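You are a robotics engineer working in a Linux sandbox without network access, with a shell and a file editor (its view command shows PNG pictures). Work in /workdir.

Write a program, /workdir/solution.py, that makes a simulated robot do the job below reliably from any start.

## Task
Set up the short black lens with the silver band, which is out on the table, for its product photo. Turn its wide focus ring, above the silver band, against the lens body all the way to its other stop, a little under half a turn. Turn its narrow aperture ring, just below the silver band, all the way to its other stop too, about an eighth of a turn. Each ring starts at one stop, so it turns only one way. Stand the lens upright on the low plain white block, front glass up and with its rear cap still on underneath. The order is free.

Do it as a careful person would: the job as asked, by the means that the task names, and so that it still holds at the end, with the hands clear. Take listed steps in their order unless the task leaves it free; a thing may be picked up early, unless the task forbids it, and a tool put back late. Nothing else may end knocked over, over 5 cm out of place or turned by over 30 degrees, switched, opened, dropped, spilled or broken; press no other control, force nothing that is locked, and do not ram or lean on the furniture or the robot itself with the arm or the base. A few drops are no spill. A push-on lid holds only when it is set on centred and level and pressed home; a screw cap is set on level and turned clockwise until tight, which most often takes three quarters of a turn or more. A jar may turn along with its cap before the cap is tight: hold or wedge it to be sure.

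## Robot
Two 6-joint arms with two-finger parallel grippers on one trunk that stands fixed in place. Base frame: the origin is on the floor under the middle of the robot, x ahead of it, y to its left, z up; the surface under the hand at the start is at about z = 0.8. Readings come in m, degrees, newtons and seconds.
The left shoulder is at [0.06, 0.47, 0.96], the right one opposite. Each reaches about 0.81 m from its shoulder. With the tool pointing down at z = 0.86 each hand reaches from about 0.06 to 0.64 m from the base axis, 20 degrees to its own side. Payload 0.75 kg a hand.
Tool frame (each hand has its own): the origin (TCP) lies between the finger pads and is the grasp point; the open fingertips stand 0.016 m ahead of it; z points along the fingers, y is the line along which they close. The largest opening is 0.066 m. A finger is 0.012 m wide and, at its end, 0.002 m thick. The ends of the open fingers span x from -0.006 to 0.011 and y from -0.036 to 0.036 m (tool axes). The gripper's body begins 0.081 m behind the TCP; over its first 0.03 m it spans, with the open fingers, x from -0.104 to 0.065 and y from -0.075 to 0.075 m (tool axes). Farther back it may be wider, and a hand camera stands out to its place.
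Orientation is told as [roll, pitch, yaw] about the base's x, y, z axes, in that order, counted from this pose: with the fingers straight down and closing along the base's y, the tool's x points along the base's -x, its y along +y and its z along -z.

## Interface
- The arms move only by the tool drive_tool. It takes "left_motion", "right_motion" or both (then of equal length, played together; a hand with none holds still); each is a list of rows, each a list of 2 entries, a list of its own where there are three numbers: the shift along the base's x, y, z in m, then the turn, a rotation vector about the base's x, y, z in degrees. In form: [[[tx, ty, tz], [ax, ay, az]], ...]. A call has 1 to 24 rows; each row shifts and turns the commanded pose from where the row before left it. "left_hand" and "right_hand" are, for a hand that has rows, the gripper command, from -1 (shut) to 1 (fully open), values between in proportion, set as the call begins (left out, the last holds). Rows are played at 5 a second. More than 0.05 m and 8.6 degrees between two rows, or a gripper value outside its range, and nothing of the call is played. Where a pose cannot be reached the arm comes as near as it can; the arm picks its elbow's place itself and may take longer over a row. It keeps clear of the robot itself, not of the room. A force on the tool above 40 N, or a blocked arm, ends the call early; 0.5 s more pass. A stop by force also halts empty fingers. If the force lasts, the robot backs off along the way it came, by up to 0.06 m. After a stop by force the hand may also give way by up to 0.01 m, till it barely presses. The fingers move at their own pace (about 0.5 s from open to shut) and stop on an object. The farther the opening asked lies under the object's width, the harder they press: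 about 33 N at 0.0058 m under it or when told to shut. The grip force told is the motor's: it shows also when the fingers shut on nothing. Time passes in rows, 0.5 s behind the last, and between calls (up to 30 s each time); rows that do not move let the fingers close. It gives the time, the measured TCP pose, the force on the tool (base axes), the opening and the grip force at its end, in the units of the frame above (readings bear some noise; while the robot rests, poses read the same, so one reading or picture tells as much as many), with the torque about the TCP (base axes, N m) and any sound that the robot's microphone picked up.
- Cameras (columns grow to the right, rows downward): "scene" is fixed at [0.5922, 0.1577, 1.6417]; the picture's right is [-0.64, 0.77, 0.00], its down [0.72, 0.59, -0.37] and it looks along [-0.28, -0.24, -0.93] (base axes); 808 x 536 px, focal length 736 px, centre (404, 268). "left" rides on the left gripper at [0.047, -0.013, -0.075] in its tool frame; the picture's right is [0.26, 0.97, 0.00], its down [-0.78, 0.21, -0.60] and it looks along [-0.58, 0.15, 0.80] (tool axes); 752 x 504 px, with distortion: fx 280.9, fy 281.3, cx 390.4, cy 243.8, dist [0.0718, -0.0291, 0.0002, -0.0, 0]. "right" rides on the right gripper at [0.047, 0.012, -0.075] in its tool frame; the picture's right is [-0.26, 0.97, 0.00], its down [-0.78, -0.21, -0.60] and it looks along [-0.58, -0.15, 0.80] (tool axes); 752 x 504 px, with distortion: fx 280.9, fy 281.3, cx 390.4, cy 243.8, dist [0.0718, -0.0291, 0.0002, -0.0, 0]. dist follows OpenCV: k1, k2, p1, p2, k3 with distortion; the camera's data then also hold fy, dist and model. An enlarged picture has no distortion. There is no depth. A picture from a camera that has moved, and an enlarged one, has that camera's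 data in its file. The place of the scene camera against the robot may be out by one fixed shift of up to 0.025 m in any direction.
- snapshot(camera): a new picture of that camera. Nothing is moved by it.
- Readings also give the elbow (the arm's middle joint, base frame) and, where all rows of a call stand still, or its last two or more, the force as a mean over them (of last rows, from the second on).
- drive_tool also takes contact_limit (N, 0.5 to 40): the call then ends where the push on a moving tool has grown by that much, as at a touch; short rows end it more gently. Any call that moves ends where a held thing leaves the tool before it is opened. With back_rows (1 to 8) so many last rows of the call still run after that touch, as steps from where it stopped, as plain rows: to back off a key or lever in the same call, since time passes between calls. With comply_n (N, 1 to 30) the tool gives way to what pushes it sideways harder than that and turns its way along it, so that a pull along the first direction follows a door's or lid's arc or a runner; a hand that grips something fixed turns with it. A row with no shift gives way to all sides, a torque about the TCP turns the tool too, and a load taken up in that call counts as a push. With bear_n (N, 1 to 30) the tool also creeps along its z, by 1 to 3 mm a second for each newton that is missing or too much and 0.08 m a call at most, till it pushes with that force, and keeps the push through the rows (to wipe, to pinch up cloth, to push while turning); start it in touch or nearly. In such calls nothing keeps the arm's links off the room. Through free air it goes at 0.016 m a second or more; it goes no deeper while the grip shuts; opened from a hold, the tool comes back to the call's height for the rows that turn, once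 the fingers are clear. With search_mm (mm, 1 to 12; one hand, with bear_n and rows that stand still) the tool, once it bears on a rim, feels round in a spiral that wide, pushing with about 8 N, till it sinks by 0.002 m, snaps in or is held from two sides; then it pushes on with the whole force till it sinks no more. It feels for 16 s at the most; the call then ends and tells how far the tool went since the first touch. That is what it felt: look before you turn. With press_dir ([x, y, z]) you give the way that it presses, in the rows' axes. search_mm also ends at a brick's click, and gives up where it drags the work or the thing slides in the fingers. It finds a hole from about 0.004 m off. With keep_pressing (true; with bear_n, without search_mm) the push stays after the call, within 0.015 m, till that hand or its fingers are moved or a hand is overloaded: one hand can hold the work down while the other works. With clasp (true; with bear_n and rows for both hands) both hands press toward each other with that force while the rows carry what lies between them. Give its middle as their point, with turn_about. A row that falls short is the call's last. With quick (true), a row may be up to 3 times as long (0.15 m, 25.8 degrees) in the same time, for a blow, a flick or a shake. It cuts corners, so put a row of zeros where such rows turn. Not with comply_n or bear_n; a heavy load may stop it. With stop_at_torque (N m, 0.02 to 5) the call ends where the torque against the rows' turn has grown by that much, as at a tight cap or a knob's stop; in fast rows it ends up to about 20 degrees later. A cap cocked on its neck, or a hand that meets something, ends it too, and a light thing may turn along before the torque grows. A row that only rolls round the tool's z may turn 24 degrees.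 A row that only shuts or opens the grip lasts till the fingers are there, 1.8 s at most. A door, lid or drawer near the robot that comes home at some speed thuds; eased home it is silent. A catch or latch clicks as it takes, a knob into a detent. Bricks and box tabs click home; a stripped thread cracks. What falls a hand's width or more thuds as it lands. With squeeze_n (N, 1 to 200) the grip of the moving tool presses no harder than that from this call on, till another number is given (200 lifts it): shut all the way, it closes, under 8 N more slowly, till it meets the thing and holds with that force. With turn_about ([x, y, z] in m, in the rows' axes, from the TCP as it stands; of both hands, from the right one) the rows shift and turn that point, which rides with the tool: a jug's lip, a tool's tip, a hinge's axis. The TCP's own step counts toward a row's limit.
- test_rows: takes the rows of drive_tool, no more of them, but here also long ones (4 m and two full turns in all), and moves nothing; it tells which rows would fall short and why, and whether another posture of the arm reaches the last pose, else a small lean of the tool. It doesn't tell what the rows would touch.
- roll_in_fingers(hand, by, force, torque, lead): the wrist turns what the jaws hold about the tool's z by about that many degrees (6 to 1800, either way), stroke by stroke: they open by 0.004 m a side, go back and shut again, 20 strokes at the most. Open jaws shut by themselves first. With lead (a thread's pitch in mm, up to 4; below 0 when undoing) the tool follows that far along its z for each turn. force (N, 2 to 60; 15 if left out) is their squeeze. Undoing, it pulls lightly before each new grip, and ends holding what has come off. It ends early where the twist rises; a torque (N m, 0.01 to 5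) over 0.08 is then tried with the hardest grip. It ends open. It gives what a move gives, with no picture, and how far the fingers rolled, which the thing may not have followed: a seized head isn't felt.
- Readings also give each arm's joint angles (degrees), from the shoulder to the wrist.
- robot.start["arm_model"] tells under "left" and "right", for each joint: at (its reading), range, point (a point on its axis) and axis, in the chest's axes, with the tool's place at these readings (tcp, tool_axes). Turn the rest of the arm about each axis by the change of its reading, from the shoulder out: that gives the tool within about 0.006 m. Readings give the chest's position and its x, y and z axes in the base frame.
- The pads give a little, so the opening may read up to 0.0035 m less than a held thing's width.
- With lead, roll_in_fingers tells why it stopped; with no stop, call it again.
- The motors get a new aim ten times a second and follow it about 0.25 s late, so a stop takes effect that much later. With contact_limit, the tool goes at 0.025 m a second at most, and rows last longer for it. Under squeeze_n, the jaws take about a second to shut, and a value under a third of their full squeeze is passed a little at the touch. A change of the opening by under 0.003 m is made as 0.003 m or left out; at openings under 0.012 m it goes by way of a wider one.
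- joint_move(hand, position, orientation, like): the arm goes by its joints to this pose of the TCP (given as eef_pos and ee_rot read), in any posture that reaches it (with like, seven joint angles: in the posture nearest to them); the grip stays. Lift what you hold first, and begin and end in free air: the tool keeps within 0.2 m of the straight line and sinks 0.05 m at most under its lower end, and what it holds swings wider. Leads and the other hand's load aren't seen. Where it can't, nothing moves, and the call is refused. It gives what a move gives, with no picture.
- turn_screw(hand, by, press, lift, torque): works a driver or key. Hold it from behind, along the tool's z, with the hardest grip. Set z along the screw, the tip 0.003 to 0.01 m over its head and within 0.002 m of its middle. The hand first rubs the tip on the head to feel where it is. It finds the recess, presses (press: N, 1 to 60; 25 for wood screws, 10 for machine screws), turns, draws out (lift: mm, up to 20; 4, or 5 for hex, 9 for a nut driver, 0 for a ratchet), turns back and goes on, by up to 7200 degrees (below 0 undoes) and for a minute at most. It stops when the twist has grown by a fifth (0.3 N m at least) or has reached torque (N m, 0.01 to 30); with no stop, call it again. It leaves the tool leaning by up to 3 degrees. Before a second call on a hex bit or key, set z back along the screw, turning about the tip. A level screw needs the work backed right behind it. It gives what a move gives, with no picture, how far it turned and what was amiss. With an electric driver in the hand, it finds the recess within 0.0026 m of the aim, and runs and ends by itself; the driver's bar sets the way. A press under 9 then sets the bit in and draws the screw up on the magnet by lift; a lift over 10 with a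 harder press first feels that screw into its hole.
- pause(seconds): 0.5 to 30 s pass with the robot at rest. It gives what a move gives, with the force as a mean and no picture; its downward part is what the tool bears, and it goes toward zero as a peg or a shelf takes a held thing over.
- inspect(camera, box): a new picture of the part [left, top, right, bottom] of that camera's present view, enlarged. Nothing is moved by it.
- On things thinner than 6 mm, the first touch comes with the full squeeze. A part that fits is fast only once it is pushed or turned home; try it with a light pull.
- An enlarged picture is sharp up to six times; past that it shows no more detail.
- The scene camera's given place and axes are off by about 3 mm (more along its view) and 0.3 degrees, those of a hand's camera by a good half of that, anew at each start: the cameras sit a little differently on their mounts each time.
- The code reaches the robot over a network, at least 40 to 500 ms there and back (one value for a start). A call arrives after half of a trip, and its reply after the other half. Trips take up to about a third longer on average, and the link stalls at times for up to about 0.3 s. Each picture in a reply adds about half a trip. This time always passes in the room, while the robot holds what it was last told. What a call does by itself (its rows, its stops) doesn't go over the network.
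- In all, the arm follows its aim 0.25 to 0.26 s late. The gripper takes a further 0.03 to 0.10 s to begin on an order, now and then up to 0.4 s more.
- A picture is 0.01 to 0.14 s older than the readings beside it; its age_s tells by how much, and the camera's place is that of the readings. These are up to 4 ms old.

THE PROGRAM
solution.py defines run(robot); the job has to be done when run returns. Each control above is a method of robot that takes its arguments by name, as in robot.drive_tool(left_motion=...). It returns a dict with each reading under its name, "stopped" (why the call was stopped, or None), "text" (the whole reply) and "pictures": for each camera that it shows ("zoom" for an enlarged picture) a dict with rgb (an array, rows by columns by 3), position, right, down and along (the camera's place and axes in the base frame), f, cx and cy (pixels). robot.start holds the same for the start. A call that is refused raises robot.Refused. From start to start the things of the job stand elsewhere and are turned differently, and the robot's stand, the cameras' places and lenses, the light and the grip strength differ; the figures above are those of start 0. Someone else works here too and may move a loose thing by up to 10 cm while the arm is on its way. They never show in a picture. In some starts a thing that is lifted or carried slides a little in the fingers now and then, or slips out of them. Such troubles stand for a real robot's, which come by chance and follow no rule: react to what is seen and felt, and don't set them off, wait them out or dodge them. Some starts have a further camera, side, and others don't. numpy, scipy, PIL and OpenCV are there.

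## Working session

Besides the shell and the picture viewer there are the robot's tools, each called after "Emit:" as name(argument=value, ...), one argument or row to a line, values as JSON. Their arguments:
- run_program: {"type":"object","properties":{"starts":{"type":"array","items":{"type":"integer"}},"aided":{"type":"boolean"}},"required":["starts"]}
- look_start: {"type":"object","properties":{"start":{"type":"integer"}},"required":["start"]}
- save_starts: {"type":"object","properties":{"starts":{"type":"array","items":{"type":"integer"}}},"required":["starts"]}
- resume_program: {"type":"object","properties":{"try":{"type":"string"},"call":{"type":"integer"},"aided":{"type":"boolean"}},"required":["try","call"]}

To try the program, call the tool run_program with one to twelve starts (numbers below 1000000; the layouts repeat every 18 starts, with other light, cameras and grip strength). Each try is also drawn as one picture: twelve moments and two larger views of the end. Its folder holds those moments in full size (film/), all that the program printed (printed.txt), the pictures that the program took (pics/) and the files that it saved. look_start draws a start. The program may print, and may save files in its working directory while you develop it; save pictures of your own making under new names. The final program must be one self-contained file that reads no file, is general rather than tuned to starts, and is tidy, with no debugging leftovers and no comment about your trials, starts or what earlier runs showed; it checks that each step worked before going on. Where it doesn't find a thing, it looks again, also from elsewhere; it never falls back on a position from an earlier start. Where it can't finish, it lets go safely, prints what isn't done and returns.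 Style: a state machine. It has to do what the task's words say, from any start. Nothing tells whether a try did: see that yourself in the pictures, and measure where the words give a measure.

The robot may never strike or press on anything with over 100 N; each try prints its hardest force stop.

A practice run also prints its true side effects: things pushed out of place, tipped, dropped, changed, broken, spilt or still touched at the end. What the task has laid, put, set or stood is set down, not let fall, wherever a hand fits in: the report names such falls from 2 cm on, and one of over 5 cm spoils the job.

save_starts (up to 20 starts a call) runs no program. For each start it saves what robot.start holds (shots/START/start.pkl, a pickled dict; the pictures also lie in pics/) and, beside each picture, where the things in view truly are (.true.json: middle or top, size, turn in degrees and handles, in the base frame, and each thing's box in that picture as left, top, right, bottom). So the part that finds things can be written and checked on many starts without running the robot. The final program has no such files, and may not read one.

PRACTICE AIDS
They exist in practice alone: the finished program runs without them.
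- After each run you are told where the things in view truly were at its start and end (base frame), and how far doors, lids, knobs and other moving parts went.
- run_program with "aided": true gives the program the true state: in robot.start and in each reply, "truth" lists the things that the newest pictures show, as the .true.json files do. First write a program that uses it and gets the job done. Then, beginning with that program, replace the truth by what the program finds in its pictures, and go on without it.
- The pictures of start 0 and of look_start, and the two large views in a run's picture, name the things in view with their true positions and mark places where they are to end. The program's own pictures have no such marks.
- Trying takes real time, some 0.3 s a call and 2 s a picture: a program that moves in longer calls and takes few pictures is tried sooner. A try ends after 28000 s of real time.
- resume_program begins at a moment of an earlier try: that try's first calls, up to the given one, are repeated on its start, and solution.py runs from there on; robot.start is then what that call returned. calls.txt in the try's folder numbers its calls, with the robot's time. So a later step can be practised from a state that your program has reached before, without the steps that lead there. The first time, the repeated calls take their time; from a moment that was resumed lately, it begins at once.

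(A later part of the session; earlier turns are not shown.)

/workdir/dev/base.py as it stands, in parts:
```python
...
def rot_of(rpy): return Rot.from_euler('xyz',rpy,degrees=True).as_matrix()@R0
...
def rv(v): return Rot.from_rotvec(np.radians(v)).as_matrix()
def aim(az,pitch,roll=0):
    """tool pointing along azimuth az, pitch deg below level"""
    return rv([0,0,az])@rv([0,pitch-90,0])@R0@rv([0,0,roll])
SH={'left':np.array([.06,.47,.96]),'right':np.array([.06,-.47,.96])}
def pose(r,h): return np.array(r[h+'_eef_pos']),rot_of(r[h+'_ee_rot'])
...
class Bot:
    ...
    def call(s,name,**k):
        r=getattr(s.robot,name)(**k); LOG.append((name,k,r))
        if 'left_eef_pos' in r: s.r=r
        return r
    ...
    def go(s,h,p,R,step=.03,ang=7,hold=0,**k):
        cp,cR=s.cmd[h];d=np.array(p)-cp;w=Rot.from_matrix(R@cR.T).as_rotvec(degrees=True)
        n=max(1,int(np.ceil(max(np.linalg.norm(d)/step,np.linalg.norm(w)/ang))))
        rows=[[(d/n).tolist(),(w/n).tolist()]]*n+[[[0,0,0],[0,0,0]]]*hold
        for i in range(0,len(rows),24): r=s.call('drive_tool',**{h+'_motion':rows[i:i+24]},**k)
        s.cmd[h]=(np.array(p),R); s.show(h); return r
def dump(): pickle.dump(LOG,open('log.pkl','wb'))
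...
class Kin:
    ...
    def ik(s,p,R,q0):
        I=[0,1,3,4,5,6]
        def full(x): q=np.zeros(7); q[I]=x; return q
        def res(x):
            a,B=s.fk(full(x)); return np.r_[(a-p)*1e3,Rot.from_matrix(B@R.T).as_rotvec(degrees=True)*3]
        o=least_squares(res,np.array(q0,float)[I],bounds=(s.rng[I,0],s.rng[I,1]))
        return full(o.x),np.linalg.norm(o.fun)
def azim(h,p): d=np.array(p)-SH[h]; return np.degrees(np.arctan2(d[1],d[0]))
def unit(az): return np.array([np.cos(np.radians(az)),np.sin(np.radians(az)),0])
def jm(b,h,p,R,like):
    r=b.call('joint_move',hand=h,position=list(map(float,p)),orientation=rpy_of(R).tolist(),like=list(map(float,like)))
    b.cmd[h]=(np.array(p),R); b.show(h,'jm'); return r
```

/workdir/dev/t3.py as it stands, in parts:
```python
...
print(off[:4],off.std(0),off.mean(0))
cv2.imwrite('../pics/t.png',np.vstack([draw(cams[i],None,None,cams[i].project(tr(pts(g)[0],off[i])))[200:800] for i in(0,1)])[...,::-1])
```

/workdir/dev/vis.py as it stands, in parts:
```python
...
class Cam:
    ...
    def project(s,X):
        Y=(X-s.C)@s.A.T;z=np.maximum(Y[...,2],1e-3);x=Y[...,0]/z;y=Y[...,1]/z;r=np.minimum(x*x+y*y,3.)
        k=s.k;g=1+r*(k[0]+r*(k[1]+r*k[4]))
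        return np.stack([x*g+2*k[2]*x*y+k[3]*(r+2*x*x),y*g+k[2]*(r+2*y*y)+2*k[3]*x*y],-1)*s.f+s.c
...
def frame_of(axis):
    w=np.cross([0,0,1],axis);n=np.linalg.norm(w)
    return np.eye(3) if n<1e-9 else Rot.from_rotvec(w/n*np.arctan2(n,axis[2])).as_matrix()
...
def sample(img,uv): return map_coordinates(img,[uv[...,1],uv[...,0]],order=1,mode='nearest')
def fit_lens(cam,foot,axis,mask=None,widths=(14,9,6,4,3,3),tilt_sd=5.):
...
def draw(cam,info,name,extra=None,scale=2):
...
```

View /workdir/pics/t.png

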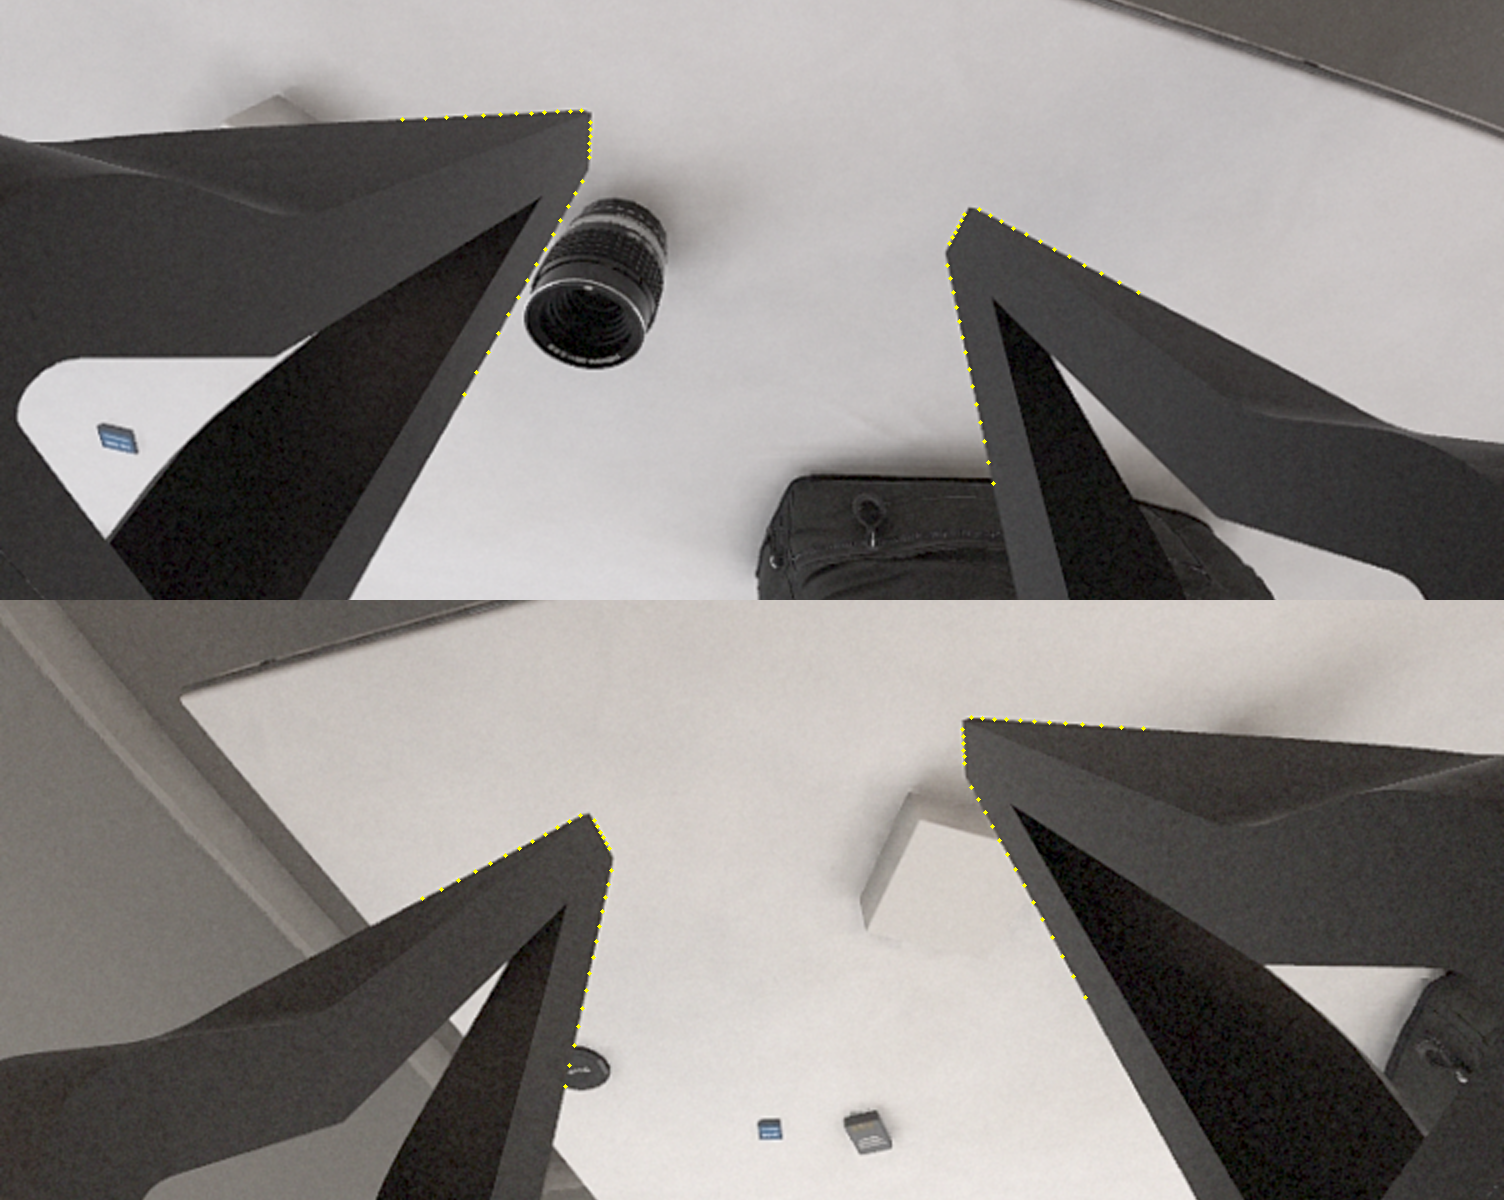

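```bash
cd /workdir; cat >> dev/vis.py <<'EOF'
MOUNT={h:(np.array([.047,-.0125*s,-.0755]),np.array([[.256*s,.9667,0],[-.7758,.2055*s,-.5967],[-.5768,.1526*s,.8025]])) for h,s in(('left',1),('right',-1))}
FING=np.array([[-.0149,.0363,-.0237],[-.0020,.0332,.0163],[.0079,.0336,.0174],[.0148,.0437,-.0126]])
def finger_points():
    X=[];T=[];Cn=[]
    for sg in(1,-1):
        F=FING*[1,sg,1]
        for a,b,t in zip(F[:-1],F[1:],(np.linspace(.05,.93,14),np.linspace(.2,.8,6),np.linspace(.07,.95,12))):
            X.append(a+(b-a)*t[:,None]);T.append(np.tile(b-a,(len(t),1)));Cn.append(np.tile([0.002,.036*sg,-.005],(len(t),1)))
    return np.vstack(X),np.vstack(T),np.vstack(Cn)
def tool_cam(P,h,shift=np.zeros(3)):
    P=dict(P);P['position']=MOUNT[h][0]-shift;P['right'],P['down'],P['along']=MOUNT[h][1];return Cam(P)
def calibrate(P,h):
    cam=tool_cam(P,h);X,T,Cn=finger_points();o=np.zeros(3);im=cv2.GaussianBlur(cam.rgb.astype('float32').mean(2),(0,0),.8)
    for w in(16,10,5,3):
        uv=cam.project(X+o);tg=cam.project(X+o+T*.01)-uv;n=np.c_[-tg[:,1],tg[:,0]];n/=np.linalg.norm(n,axis=1)[:,None]
        n*=np.sign(((uv-cam.project(Cn+o))*n).sum(1))[:,None]
        s=np.arange(-w,w+.1,.25);Pp=uv[:,None]+n[:,None]*s[None,:,None]
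        G=sample(im,Pp+n[:,None])-sample(im,Pp-n[:,None]);t=uv+n*s[G.argmax(1)][:,None];wt=G.max(1)>15
        r=least_squares(lambda x:((cam.project(X+x*1e-3)-t)*n).sum(1)*wt,o*1e3,loss='cauchy',f_scale=w/8);o=r.x*1e-3
    print('calib',h,o*1e3,np.median(abs(r.fun)));return o
def finger_mask(cam,width=.066):
    m=np.zeros(cam.gray.shape,np.uint8)
    for sg in(1,-1):
        F=np.array([[-.0330,.0406,-.080],[-.0020,.0332,.0163],[.0079,.0336,.0174],[.0225,.0550,-.046],[.02,.07,-.06],[-.03,.07,-.08]])-[0,(.066-width)/2,0]
        F=F*[1,sg,1];t=np.linspace(0,1,12)[:,None]
        cv2.fillPoly(m,[np.round(cam.project(np.vstack([a+(b-a)*t for a,b in zip(F,np.roll(F,-1,0))]))).astype(np.int32)],1)
    return cv2.dilate(m,np.ones((7,7),np.uint8)).astype(np.float32)
EOF
cat > dev/hl.py <<'EOF'
np.set_printoptions(precision=4,suppress=True,linewidth=170)
def tr(r):
    T={t['name']:t for t in r.get('truth',[])};o=''
    for n,k in(('fixed telephoto lens','L'),('rear lens cap','cap'),('low display block','B')):
        if n in T:o+=f" {k}{T[n]['centre']} y{T[n]['yaw']} t{T[n]['tilt']}"
    for n,k in(('focus ring','foc'),('fixed telephoto aperture ring','ap')):
        if n in T:o+=f" {k} {T[n]['now']}"
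    return o
class Bot2(Bot):
    def __init__(s,robot,cal=None):
        super().__init__(robot);s.cal=cal or {h:calibrate(robot.start['pictures'][h],h) for h in SH};s.n=0;s.quiet=False
    def show(s,h,tag=''):
        if not s.quiet: super().show(h,tag)
    def look(s,h,foot,axis):
        r=s.call('snapshot',camera=h);P=r['pictures'][h];c0=Cam(P);cam=tool_cam(P,h,s.cal[h])
        R=c0.A.T@cam.A;p=c0.C-R@MOUNT[h][0]
        f,a,info=fit_lens(cam,R.T@(foot-p),R.T@axis,finger_mask(cam,s.r[h+'_width']))
        s.n+=1;draw(cam,info,f'fit{s.n:02d}.jpg')
        print('look',s.n,h,'foot',p+R@f,'tilt',np.degrees(R@a)[:2],'in tool',f,a,'good',info['n'],round(info['good'],2),tr(r))
        s.tool=(f,a);return p+R@f,R@a
    def settle(s,h,p,R,tol=.0007,n=8):
        s.quiet=True
        for i in range(n):
            a,B=pose(s.r,h);e=p-a;w=Rot.from_matrix(R@B.T).as_rotvec(degrees=True)
            if np.linalg.norm(e)<tol and np.linalg.norm(w)<.6:break
            s.go(h,s.cmd[h][0]+e,rv(w)@s.cmd[h][1])
        s.quiet=False;a,B=pose(s.r,h);print('settle',h,i,(p-a)*1e3,Rot.from_matrix(R@B.T).as_rotvec(degrees=True))
    def grip(s,h,v,**k):
        r=s.call('drive_tool',**{h+'_motion':[[[0,0,0],[0,0,0]]]*6,h+'_hand':v},**k);s.show(h,'grip');return r
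def side_pose(foot,axis,az,pitch,z,back):
    Q=frame_of(axis);R=Q@aim(az,pitch)
    return foot+axis*z-R@np.array([.0027,0,.011])-Q@unit(az)*back,R
EOF
cat > dev/e3.py <<'EOF'
def run(robot):
    b=Bot2(robot); K={h:Kin(robot.start,h) for h in SH}
    foot=np.array([.49,.09,.8]);axis=np.array([0,0,1.])
    az=azim('left',foot);h='left'
    try:
        p,R=side_pose(foot,axis,az,25,.13,.06)
        q,e=K['left'].ik(p,R,[45,20,0,110,0,-30,0])
        jm(b,h,p,R,q)
        for z,pitch in((.082,25),(.057,25),(.031,32),(.018,36)):
            print('==== z',z)
            b.go(h,*side_pose(foot,axis,az,pitch,z,.05))
            foot,axis=b.look(h,foot,axis)
            b.settle(h,*side_pose(foot,axis,az,pitch,z,.022))
            foot,axis=b.look(h,foot,axis)
            b.settle(h,*side_pose(foot,axis,az,pitch,z,.012))
            foot,axis=b.look(h,foot,axis)
            b.settle(h,*side_pose(foot,axis,az,pitch,z,0),n=3)
            foot,axis=b.look(h,foot,axis)
            b.grip(h,-1,squeeze_n=4)
            foot,axis=b.look(h,foot,axis)
            b.grip(h,-1,squeeze_n=15)
            b.grip(h,1)
            b.go(h,b.cmd[h][0]-unit(az)*.05,b.cmd[h][1])
    finally: dump()
EOF
cat dev/base.py dev/vis.py dev/hl.py dev/e3.py > solution.py
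```

```text
(no output)
```

Emit:
run_program(
  starts=[0],
  aided=true,
)

```text
start 0: the program ran to its end; ended at 136 s after 105 calls; force stops 0; side effects: none; picture: runs/004_start0/film.png
truly, at the start (base frame, m): focus ring middle [0.49, 0.09, 0.857], turned to 0.0 degrees (shut 0.0, open 150.0); fixed telephoto aperture ring middle [0.49, 0.09, 0.818], turned to 0.0 degrees (shut 0.0, open 45.0); rear lens cap middle [0.49, 0.09, 0.806], turned -90.0 degrees; low display block middle [0.509, -0.076, 0.82], turned -120.0 degrees; fixed telephoto lens middle [0.49, 0.09, 0.848], turned -90.0 degrees; zip pull middle [0.662, 0.32, 0.86], turned -169.0 degrees
truly, at the end (base frame, m): focus ring middle [0.482, 0.098, 0.857], turned to 0.0 degrees (shut 0.0, open 150.0); fixed telephoto aperture ring middle [0.482, 0.098, 0.818], turned to 0.0 degrees (shut 0.0, open 45.0); rear lens cap middle [0.482, 0.098, 0.806], turned -96.0 degrees; low display block middle [0.509, -0.076, 0.82], turned -120.0 degrees; fixed telephoto lens middle [0.482, 0.098, 0.848], turned -96.0 degrees; zip pull middle [0.74, 0.26, 0.849], turned -91.0 degrees
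truly, parts that move: focus ring turns from 0 (shut) to 150 (open) degrees: 0 at the start, 0 to 0.3 on the way, 0 at the end; fixed telephoto aperture ring turns from 0 (shut) to 45 (open) degrees: 0 at the start, 0 to 0 on the way, 0 at the end
, -11.2] T [0.25, 0.31, 0.04] w 0.066 0.1 q [41.7, 28.3, 0.0, 123.0, 2.3, -28.5, -2.6] None
==== z 0.018
 left t 113.9 p [0.4357 0.1387 0.8177] err [-3.6  1.  -9.1] [ 0.3  0.6 -0.1] F [-2.1, 0.0, -2.9] T [-0.43, -0.25, 0.11] w 0.066 0.1 q [41.7, 28.0, 0.0, 122.9, 1.8, -24.8, -2.4] None
look 16 left foot [0.4834 0.099  0.8011] tilt [-1.313  -0.5349] in tool [-0.0232  0.0011  0.0599] [-0.8014 -0.0025 -0.5981] good 400 0.88  L[0.481, 0.098, 0.848] y-95.0 t0 cap[0.481, 0.098, 0.806] y-95.0 t0 B[0.509, -0.076, 0.82] y-120.0 t0 foc -0.0 ap 0.0
settle left 2 [-0.1997  0.0521  0.4446] [-0.2576 -0.1832  0.0641]
look 17 left foot [0.4833 0.0992 0.8008] tilt [-1.1841 -0.4037] in tool [ 0.0043 -0.0007  0.0387] [-0.8055  0.0062 -0.5925] good 371 0.82  L[0.481, 0.098, 0.848] y-95.0 t0 cap[0.481, 0.098, 0.806] y-95.0 t0 B[0.509, -0.076, 0.82] y-120.0 t0 foc -0.0 ap 0.0
settle left 2 [0.3518 0.5572 0.109 ] [-0.0396 -0.1074  0.0706]
look 18 left foot [0.4832 0.099  0.8008] tilt [-1.2176 -0.2873] in tool [0.0101 0.0002 0.0307] [-0.8068  0.0023 -0.5908] good 356 0.8  L[0.481, 0.098, 0.848] y-95.0 t0 cap[0.481, 0.098, 0.806] y-95.0 t0 B[0.509, -0.076, 0.82] y-120.0 t0 foc -0.0 ap 0.0
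settle left 2 [-1.1566  0.4596  0.0043] [ 0.2008  0.0738 -0.0672]
look 19 left foot [0.483  0.0994 0.8008] tilt [-1.0728 -0.3012] in tool [ 0.0183 -0.0009  0.02  ] [-0.8122  0.0013 -0.5833] good 314 0.73  L[0.481, 0.098, 0.848] y-95.0 t0 cap[0.481, 0.098, 0.806] y-95.0 t0 B[0.509, -0.076, 0.82] y-120.0 t0 foc -0.0 ap 0.0
grip left t 128.1 p [0.4785 0.1028 0.8273] err [-4.1  1.4 -5.8] [ 0.6  0.8 -0.3] F [-7.1, 4.4, 5.4] T [-0.13, -0.01, 0.05] w 0.063 3.5 q [41.5, 32.5, 0.0, 110.2, 1.8, -17.7, -2.5] None
look 20 left foot [0.4836 0.0999 0.8008] tilt [-1.1481 -0.437 ] in tool [0.0184 0.     0.0198] [-0.813  -0.0019 -0.5823] good 293 0.71  L[0.481, 0.098, 0.848] y-95.0 t0 cap[0.481, 0.098, 0.806] y-95.0 t0 B[0.509, -0.076, 0.82] y-120.0 t0 foc 0.0 ap 0.0
grip left t 131.2 p [0.4789 0.1027 0.8275] err [-3.7  1.3 -5.6] [ 0.5  0.8 -0.3] F [-7.6, 4.2, 5.1] T [-0.07, -0.03, 0.06] w 0.0624 15.4 q [41.3, 32.6, 0.0, 110.1, 0.9, -17.7, -1.7] None
grip left t 134.2 p [0.4786 0.1024 0.8275] err [-4.   1.  -5.6] [ 0.3  0.9 -0.6] F [0.9, -1.8, 1.6] T [0.12, 0.14, 0.09] w 0.066 0.0 q [41.3, 32.6, 0.0, 110.1, -0.4, -17.7, -0.4] None
 left t 135.6 p [0.4426 0.1364 0.8177] err [ -2.5   1.9 -15.4] [ 1.3  1.4 -0.2] F [10.2, -10.1, -8.6] T [0.25, 0.29, 0.05] w 0.066 0.1 q [41.3, 28.6, 0.0, 121.3, 1.2, -23.9, -2.0] None
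```

```bash
cd /workdir/runs/004_start0; sed -e 's/cap\[.*t0 foc/foc/' -e 's/ q \[.*//' printed.txt | cut -c1-230 | head -54
```

```text
calib left [ 0.2569 -0.5427 -1.5845] 0.24430211276018654
calib right [-0.8023 -0.5657 -1.4248] 0.30424288409085154
jm left t 3.2 p [0.4373 0.1342 0.9351] err [-1.1 -1.4 -2. ] [0.2 0.5 0. ] F [2.4, -2.5, 6.9] T [0.31, 0.28, 0.0] w 0.066 0.1
==== z 0.082
 left t 4.6 p [0.441  0.1316 0.8836] err [-4.9  2.6 -5.5] [ 0.8  1.  -0. ] F [-9.2, 7.9, 6.2] T [0.26, 0.28, -0.06] w 0.066 0.0
look 1 left foot [0.4933 0.0913 0.8005] tilt [-1.1731 -0.3445] in tool [0.0454 0.004  0.0951] [-0.892  -0.0176 -0.4516] good 315 0.84  L[0.49, 0.09, 0.848] y-90.0 t0 foc 0.0 ap 0.0
settle left 7 [ 1.9243 -0.3537  4.5646] [-0.4092 -0.6187 -0.1669]
look 2 left foot [0.4929 0.0918 0.8003] tilt [-1.0607 -0.3926] in tool [0.0626 0.001  0.0653] [-0.9019 -0.     -0.4319] good 211 0.76  L[0.49, 0.09, 0.848] y-90.0 t0 foc 0.0 ap 0.0
settle left 7 [-0.3611 -0.1622  1.4552] [-0.1172 -0.1865  0.0435]
look 3 left foot [0.4923 0.0922 0.8003] tilt [-0.7285 -0.5093] in tool [ 0.0707 -0.0011  0.0553] [-0.9072  0.0051 -0.4206] good 158 0.85  L[0.49, 0.09, 0.848] y-90.0 t0 foc 0.0 ap 0.0
settle left 2 [ 0.6226  2.3798 -0.0945] [ 0.0145 -0.1438  0.2997]
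look 4 left foot [0.4927 0.092  0.8002] tilt [-1.4157 -0.0641] in tool [0.0771 0.0022 0.0452] [-0.8994 -0.0022 -0.437 ] good 117 0.78  L[0.49, 0.09, 0.848] y-90.0 t0 B[0.509, -0.076, 0.82] y-120.0 t0 foc 0.0 ap 0.0
grip left t 32.9 p [0.485  0.0958 0.8893] err [-3.3  1.  -5.5] [ 0.7  0.8 -0.1] F [-4.9, 3.8, 4.7] T [0.13, 0.12, -0.02] w 0.0597 3.4
look 5 left foot [0.4925 0.0918 0.8003] tilt [-1.6113  0.0496] in tool [0.077  0.0002 0.045 ] [-0.8978 -0.003  -0.4404] good 102 0.76  L[0.49, 0.09, 0.848] y-90.0 t0 B[0.509, -0.076, 0.82] y-120.0 t0 foc -0.0 ap -0.0
grip left t 35.9 p [0.4851 0.0956 0.8893] err [-3.2  0.8 -5.5] [0.7 0.8 0. ] F [-4.5, 4.2, 5.9] T [0.12, 0.13, 0.04] w 0.0594 15.4
grip left t 38.7 p [0.4852 0.0954 0.8894] err [-3.1  0.6 -5.4] [ 0.5  0.8 -0.2] F [-0.6, 0.0, -0.9] T [-0.01, -0.03, 0.0] w 0.066 0.1
 left t 40.0 p [0.4482 0.1281 0.8735] err [ -2.6   0.2 -21.3] [ 1.9  1.7 -0.3] F [10.5, -9.4, -9.3] T [0.28, 0.29, -0.03] w 0.066 0.1
==== z 0.057
 left t 41.4 p [0.4476 0.1309 0.8626] err [ 0.9  0.1 -0.5] [0.1 0.5 0.1] F [3.8, -2.1, 5.9] T [0.25, 0.3, -0.08] w 0.066 0.0
look 6 left foot [0.4931 0.0907 0.8004] tilt [-1.2457 -0.4669] in tool [ 0.031  -0.0007  0.0808] [-0.9074 -0.0064 -0.4203] good 352 0.89  L[0.49, 0.089, 0.848] y-90.0 t0 foc 0.3 ap 0.0
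settle left 7 [1.6072 0.113  2.6865] [-0.2733 -0.0093  0.2335]
look 7 left foot [0.4931 0.0909 0.8006] tilt [-1.5272 -0.2079] in tool [0.0417 0.0009 0.0548] [-0.9017  0.005  -0.4323] good 330 0.78  L[0.49, 0.089, 0.848] y-90.0 t0 foc 0.3 ap 0.0
settle left 7 [ 1.5443 -0.1577  6.6558] [-0.6421 -0.464  -0.0798]
look 8 left foot [0.4944 0.0901 0.8005] tilt [-1.3578 -0.3914] in tool [0.0414 0.0009 0.0463] [-0.9026  0.0001 -0.4304] good 313 0.81  L[0.492, 0.088, 0.848] y-90.0 t0 foc 0.0 ap 0.0
settle left 2 [-2.4004  0.979  -6.9581] [ 0.7267  0.2314 -0.0813]
look 9 left foot [0.4909 0.0899 0.8004] tilt [ 1.7341 -4.0842] in tool [ 0.0629 -0.0036  0.0323] [-0.9414 -0.0165 -0.337 ] good 181 0.34  L[0.5, 0.082, 0.852] y-93.0 t10 foc 0.2 ap 0.0
grip left t 69.2 p [0.489  0.0942 0.8709] err [-4.6  1.4 -4.4] [ 0.6  0.7 -0.1] F [-5.0, 4.1, 5.7] T [0.13, 0.23, 0.07] w 0.066 4.0
look 10 left foot [0.4883 0.09   0.7996] tilt [ 3.8164 -4.1564] in tool [ 0.064  -0.0054  0.0306] [-0.9505  0.0101 -0.3107] good 182 0.31  L[0.501, 0.082, 0.852] y-93.0 t9 foc 0.2 ap 0.0
grip left t 72.2 p [0.489  0.0939 0.8704] err [-4.6  1.1 -4.9] [ 0.7  0.8 -0.1] F [-4.7, 3.2, 5.1] T [-0.03, 0.05, 0.09] w 0.0653 15.6
grip left t 74.8 p [0.4888 0.094  0.8701] err [-4.8  1.2 -5.2] [ 0.8  0.7 -0.1] F [1.4, 0.2, 1.6] T [0.08, 0.05, -0.05] w 0.066 0.6
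 left t 76.1 p [0.4532 0.1251 0.8533] err [ -2.9  -0.8 -22. ] [ 1.9  2.  -0.3] F [10.4, -8.8, -9.7] T [0.31, 0.3, 0.0] w 0.066 0.0
==== z 0.031
 left t 77.7 p [0.4411 0.1304 0.8241] err [ -6.6   5.1 -20.1] [1.4 1.5 0.2] F [-3.4, 4.7, -7.5] T [-0.17, -0.25, -0.05] w 0.066 0.1
look 11 left foot [0.4828 0.0996 0.8008] tilt [-1.4115 -0.4142] in tool [-0.0152  0.0038  0.0543] [-0.7593 -0.009  -0.6506] good 377 0.88  L[0.48, 0.099, 0.848] y-94.0 t0 foc 0.1 ap 0.0
settle left 7 [ 0.6162 -1.4494  3.4539] [-0.1796 -0.1898  0.1885]
look 12 left foot [0.483  0.1    0.8008] tilt [-1.2751 -0.43  ] in tool [ 0.0132 -0.0005  0.0456] [-0.8465  0.0028 -0.5325] good 373 0.82  L[0.48, 0.099, 0.848] y-95.0 t0 foc -0.0 ap 0.0
settle left 7 [-0.7279 -0.6883  0.8585] [-0.194  -0.1626 -0.2253]
look 13 left foot [0.4827 0.1    0.8005] tilt [-1.2573 -0.3601] in tool [ 0.0215 -0.0016  0.037 ] [-0.8452  0.0036 -0.5344] good 346 0.79  L[0.48, 0.099, 0.848] y-95.0 t0 foc 0.0 ap 0.0
settle left 2 [-0.7666  1.0437 -0.7522] [ 0.2376 -0.0658 -0.3133]
look 14 left foot [0.4827 0.1002 0.8009] tilt [-1.1957 -0.3754] in tool [0.0305 0.0003 0.0262] [-0.8494 -0.0013 -0.5277] good 280 0.69  L[0.48, 0.099, 0.848] y-95.0 t0 foc 0.0 ap 0.0
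grip left t 105.8 p [0.4771 0.1034 0.8405] err [-3.8  3.2 -5. ] [0.7 0.7 0.2] F [-7.1, 8.1, 5.5] T [-0.01, 0.0, -0.07] w 0.0644 4.7
look 15 left foot [0.4828 0.1    0.8007] tilt [-1.239  -0.5366] in tool [0.0307 0.0002 0.026 ] [-0.8503 -0.001  -0.5264] good 274 0.75  L[0.481, 0.098, 0.848] y-95.0 t0 foc 0.0 ap 0.0
grip left t 108.7 p [0.4773 0.103  0.8405] err [-3.6  2.8 -5. ] [0.7 0.8 0.2] F [-5.5, 4.8, 5.3] T [-0.04, 0.03, 0.01] w 0.0644 12.8
grip left t 111.3 p [0.4776 0.1031 0.8405] err [-3.3  2.9 -5. ] [0.7 0.6 0.1] F [0.5, 0.6, 1.7] T [0.29, 0.3, -0.06] w 0.066 0.1
 left t 112.7 p [0.4409 0.1359 0.8247] err [ -2.5   2.6 -20.8] [1.7 1.9 0.2] F [10.0, -8.4, -11.2] T [0.25, 0.31, 0.04] w 0.066 0.1
==== z 0.018
 left t 113.9 p [0.4357 0.1387 0.8177] err [-3.6  1.  -9.1] [ 0.3  0.6 -0.1] F [-2.1, 0.0, -2.9] T [-0.43, -0.25, 0.11] w 0.066 0.1
look 16 left foot [0.4834 0.099  0.8011] tilt [-1.313  -0.5349] in tool [-0.0232  0.0011  0.0599] [-0.8014 -0.0025 -0.5981] good 400 0.88  L[0.481, 0.098, 0.848] y-95.0 t0 foc -0.0 ap 0.0
settle left 2 [-0.1997  0.0521  0.4446] [-0.2576 -0.1832  0.0641]
look 17 left foot [0.4833 0.0992 0.8008] tilt [-1.1841 -0.4037] in tool [ 0.0043 -0.0007  0.0387] [-0.8055  0.0062 -0.5925] good 371 0.82  L[0.481, 0.098, 0.848] y-95.0 t0 foc -0.0 ap 0.0
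settle left 2 [0.3518 0.5572 0.109 ] [-0.0396 -0.1074  0.0706]
look 18 left foot [0.4832 0.099  0.8008] tilt [-1.2176 -0.2873] in tool [0.0101 0.0002 0.0307] [-0.8068  0.0023 -0.5908] good 356 0.8  L[0.481, 0.098, 0.848] y-95.0 t0 foc -0.0 ap 0.0
settle left 2 [-1.1566  0.4596  0.0043] [ 0.2008  0.0738 -0.0672]
look 19 left foot [0.483  0.0994 0.8008] tilt [-1.0728 -0.3012] in tool [ 0.0183 -0.0009  0.02  ] [-0.8122  0.0013 -0.5833] good 314 0.73  L[0.481, 0.098, 0.848] y-95.0 t0 foc -0.0 ap 0.0
```

```bash
cd /workdir/dev; cat > j1.py <<'EOF'
exec(open('base.py').read())
import sys
np.set_printoptions(precision=2,suppress=True,linewidth=170)
L=pickle.load(open('../runs/004_start0/log.pkl','rb'))
k=Kin(L[0][2],'left');out=[];I=[0,1,3,4,5,6]
for n,a,r in L:
    if n=='joint_move': cp=np.array(a['position']);cR=rot_of(a['orientation'])
    elif n=='drive_tool':
        for t,w in a['left_motion']: cp=cp+t;cR=rv(w)@cR
    else: continue
    q=r['left_joint angles'];qc=k.ik(cp,cR,q)[0];qm=k.ik(*pose(r,'left'),q)[0]
    out.append(np.r_[qc[I],qm[I],np.array(q)[I],r['left_force'],r['left_ft_torque']])
o=np.array(out)
import matplotlib;matplotlib.use('agg');import matplotlib.pyplot as plt
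f,ax=plt.subplots(6,2,figsize=(16,13))
for j in range(6):
    e=o[:,6+j]-o[:,j];d=np.diff(o[:,6+j]);ax[j,0].plot(e,'.-');ax[j,0].plot(o[:,12+j]-o[:,j],'.-');ax[j,0].plot(np.clip(np.r_[0,d],-1,1),'g.');ax[j,0].grid()
    ax[j,1].plot(np.clip(d,-2,2),e[1:],'.');ax[j,1].grid()
plt.tight_layout();plt.savefig('../pics/t.png',dpi=90)
EOF
python3 j1.py
```

```text
Traceback (most recent call last):
  File "/workdir/dev/j1.py", line 14, in <module>
    import matplotlib;matplotlib.use('agg');import matplotlib.pyplot as plt
    ^^^^^^^^^^^^^^^^^
ModuleNotFoundError: No module named 'matplotlib'
```

View /workdir/pics/t.png

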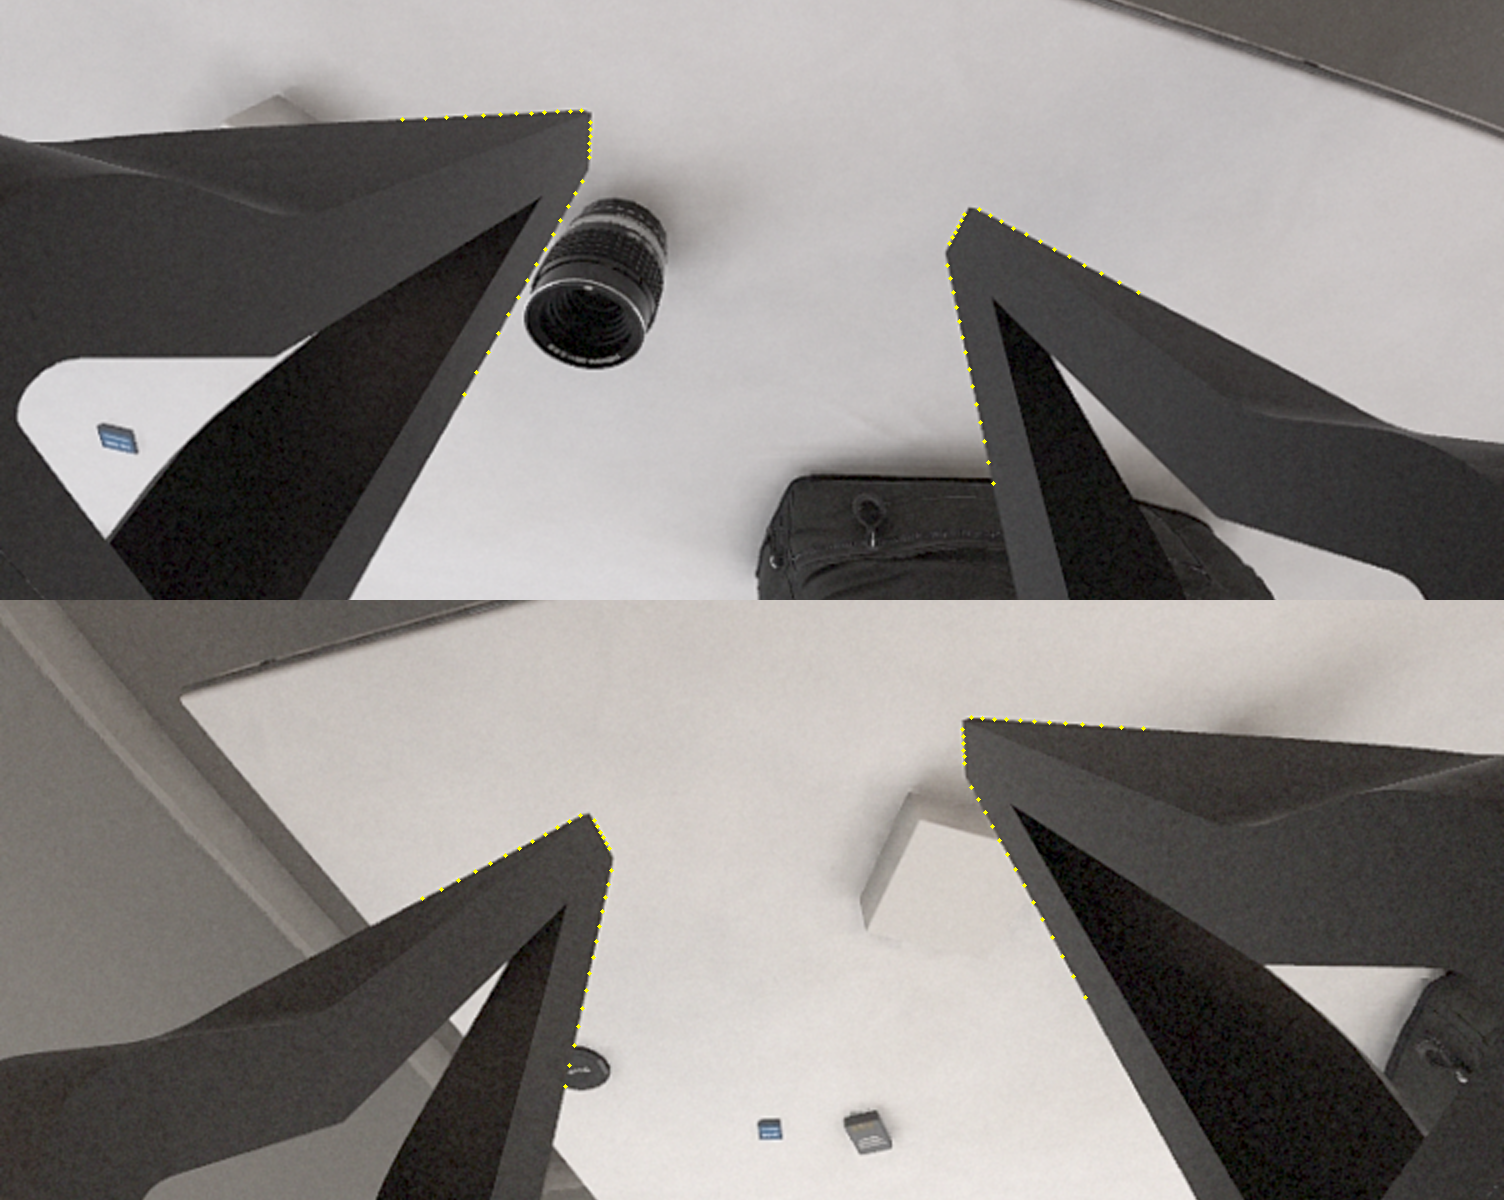

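```bash
cd /workdir/dev; sed -i '/^import matplotlib/,$d' j1.py; cat >> j1.py <<'EOF'
d=np.diff(o[:,6:12],axis=0);e=o[1:,6:12]-o[1:,:6]
for i in range(48): print(i,' | '.join(f'{d[i,j]:6.2f} {e[i,j]:5.2f}' for j in range(6)))
print((o[:,12:18]-o[:,6:12]).mean(0),(o[:,12:18]-o[:,6:12]).std(0))
EOF
python3 j1.py
```

```text
0  -0.07  0.20 |   8.58 -0.17 |  -0.05  0.80 |  -0.20  0.28 |  -7.72  0.67 |   0.04 -0.13
1  -0.21  0.19 |   3.84 -0.14 |  -7.02  1.02 |   0.18 -0.11 |   0.75 -0.07 |  -1.51 -0.08
2   0.07  0.25 |   0.24  0.20 |  -0.38  0.80 |   0.90  0.32 |   0.54 -0.26 |  -0.54 -0.49
3  -0.09  0.23 |  -0.07  0.46 |   0.00  0.59 |  -0.31  0.47 |   0.76  0.32 |   0.16 -0.76
4  -0.13  0.09 |   0.05  0.77 |  -0.06  0.32 |  -0.79 -0.20 |  -0.37  0.51 |   0.83 -0.18
5  -0.03 -0.09 |   0.01  1.10 |   0.01  0.05 |   0.78 -0.05 |  -0.11  0.60 |  -0.20  0.18
6   0.14 -0.12 |  -0.00  1.42 |   0.36  0.14 |  -0.10  0.03 |  -0.57  0.11 |  -0.51 -0.01
7   0.09 -0.07 |  -0.03  1.71 |   0.09  0.32 |   0.37  0.43 |  -0.06 -0.44 |  -0.29 -0.44
8   0.17  0.15 |  -0.02  1.97 |  -0.01  0.50 |   0.27  1.11 |   0.85 -0.14 |   0.09 -0.80
9  -0.07  0.32 |  -0.04  0.98 |  -2.06  0.94 |  -1.25  0.64 |   1.50  0.42 |   0.67 -0.60
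10  -0.32  0.16 |  -0.01  0.08 |  -0.47  0.85 |  -0.42 -0.34 |  -0.61  0.33 |   0.61  0.32
11   0.04  0.05 |   1.01  0.22 |  -0.04  0.72 |   1.67  0.41 |  -0.40 -0.16 |  -1.58 -0.38
12   0.25  0.18 |   0.08  0.40 |  -0.02  0.59 |  -0.35  0.80 |   0.15 -0.51 |   0.36 -0.73
13   0.02  0.34 |  -0.06  0.52 |  -0.02  0.45 |  -0.48  0.73 |   0.48 -0.38 |   0.17 -0.92
14  -0.17  0.32 |   0.06  0.71 |  -0.03  0.28 |  -0.22  0.40 |  -0.01 -0.27 |   0.79 -0.28
15  -0.04  0.27 |   0.01  0.90 |   0.05  0.16 |  -0.03  0.08 |  -0.06 -0.21 |  -0.12  0.21
16  -0.03  0.19 |  -0.02  1.07 |   0.01  0.06 |   0.04 -0.20 |   0.10 -0.06 |  -0.26  0.44
17  -0.07  0.08 |   0.08 -0.04 |  -1.92  1.00 |  -0.06 -0.42 |   1.64 -0.20 |  -0.10  0.37
18   0.29  0.25 |   1.08 -0.03 |  -1.14  0.79 |   1.95  1.33 |   0.55  0.18 |  -1.34 -1.05
19  -0.02  0.41 |   0.10  0.06 |  -0.10  0.48 |  -2.17  0.90 |  -0.07  0.50 |   1.85 -0.63
20  -0.26  0.16 |   0.04  0.10 |  -0.06  0.43 |  -0.79  0.12 |   0.01  0.51 |   0.57 -0.06
21   0.06  0.22 |   0.03  0.13 |  -0.05  0.38 |   0.35  0.47 |   0.03  0.54 |  -0.25 -0.32
22  -0.10  0.12 |   0.04  0.17 |  -0.02  0.36 |  -0.76 -0.29 |  -0.12  0.42 |   0.73  0.42
23   0.04  0.21 |  -3.85  2.40 |  11.15 -0.29 |   0.49  0.19 |  -5.72  0.42 |  -0.94 -0.46
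24  -0.03 -0.13 |   2.48 -0.02 |   1.18 -0.28 |   0.78 -0.23 |  -5.85  0.73 |  -0.07  0.44
25   0.27 -0.12 |   2.90  0.17 |  -5.56  0.92 |   1.23  0.33 |   3.12 -0.38 |  -1.41 -0.04
26  -0.01 -0.13 |   0.11  0.42 |  -1.63  0.53 |  -0.86  0.04 |   1.54  0.06 |   0.58  0.03
27   0.03 -0.12 |   0.04  0.75 |  -0.05  0.07 |   0.02 -0.26 |  -0.19  0.30 |   0.04  0.18
28   0.00 -0.10 |   0.00  1.07 |   0.26 -0.13 |  -0.19 -0.74 |  -0.16  0.37 |   0.16  0.49
29   0.05 -0.04 |  -0.01  1.38 |   0.16 -0.15 |   1.38  0.16 |   0.03  0.47 |  -1.04 -0.24
30  -0.00  0.03 |   0.00  1.68 |   0.05 -0.12 |  -1.13 -0.08 |  -0.03  0.54 |   0.92 -0.05
31  -0.03  0.06 |   0.03  2.01 |   0.06 -0.03 |   0.64  0.33 |  -0.29  0.32 |  -0.42 -0.29
32   0.08  0.17 |  -0.09  2.24 |   0.12  0.18 |  -0.47  0.27 |  -0.03  0.07 |   0.06 -0.48
33  -0.10  0.19 |  -0.03  1.23 |  -1.53  0.99 |  -0.23 -0.01 |   0.87  0.15 |   0.30 -0.35
34  -0.01  0.21 |  -0.00  0.30 |  -0.65  1.10 |   0.27 -0.01 |  -0.05  0.15 |  -0.05 -0.27
35   0.06  0.29 |   0.30 -0.30 |  -0.26  0.93 |   0.55  0.55 |  -0.33 -0.20 |  -0.16 -0.37
36  -0.06  0.31 |   0.13 -0.79 |  -0.15  0.65 |  -0.43  0.69 |   0.12 -0.43 |   0.22 -0.25
37  -0.15  0.18 |   1.13 -0.18 |  -0.03  0.35 |  -0.98 -0.16 |   0.59 -0.08 |   0.26  0.14
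38   0.00  0.06 |   0.09  0.53 |   0.03  0.07 |   0.48 -0.52 |   0.10  0.38 |  -0.13  0.39
39   0.35  0.28 |  -0.02  1.20 |   0.17 -0.03 |   1.75  0.87 |  -0.16  0.67 |  -1.27 -0.64
40  -0.01  0.50 |  -0.03  1.83 |   0.11  0.01 |  -0.72  1.52 |  -0.17  0.78 |   0.41 -1.24
41  -0.18  0.55 |  -0.04  0.88 |  -2.29  1.20 |  -0.75  1.46 |   1.55  0.28 |   0.71 -1.15
42  -0.19  0.42 |   0.26  0.29 |  -1.06  1.26 |  -0.52  0.85 |   0.19 -0.06 |   0.24 -0.75
43  -0.05  0.25 |   0.02 -0.24 |  -0.41  0.89 |   0.13  0.35 |   0.61  0.20 |   0.33  0.02
44  -0.01  0.24 |   0.10 -0.15 |  -0.14  0.75 |  -0.09  0.27 |   0.13  0.32 |  -0.25 -0.24
45   0.03  0.27 |   0.07 -0.08 |  -0.08  0.67 |   0.05  0.31 |   0.12  0.44 |   0.01 -0.23
46   0.02  0.29 |   0.02 -0.06 |   0.05  0.72 |   0.09  0.41 |  -0.08  0.36 |  -0.19 -0.42
47  -0.07  0.28 |  -3.04  2.52 |  10.51 -0.64 |  -0.52  0.02 |  -5.77  0.84 |   0.40 -0.12
[ 0.01 -0.    0.   -0.   -0.01  0.01] [0.04 0.04 0.04 0.12 0.06 0.1 ]
```

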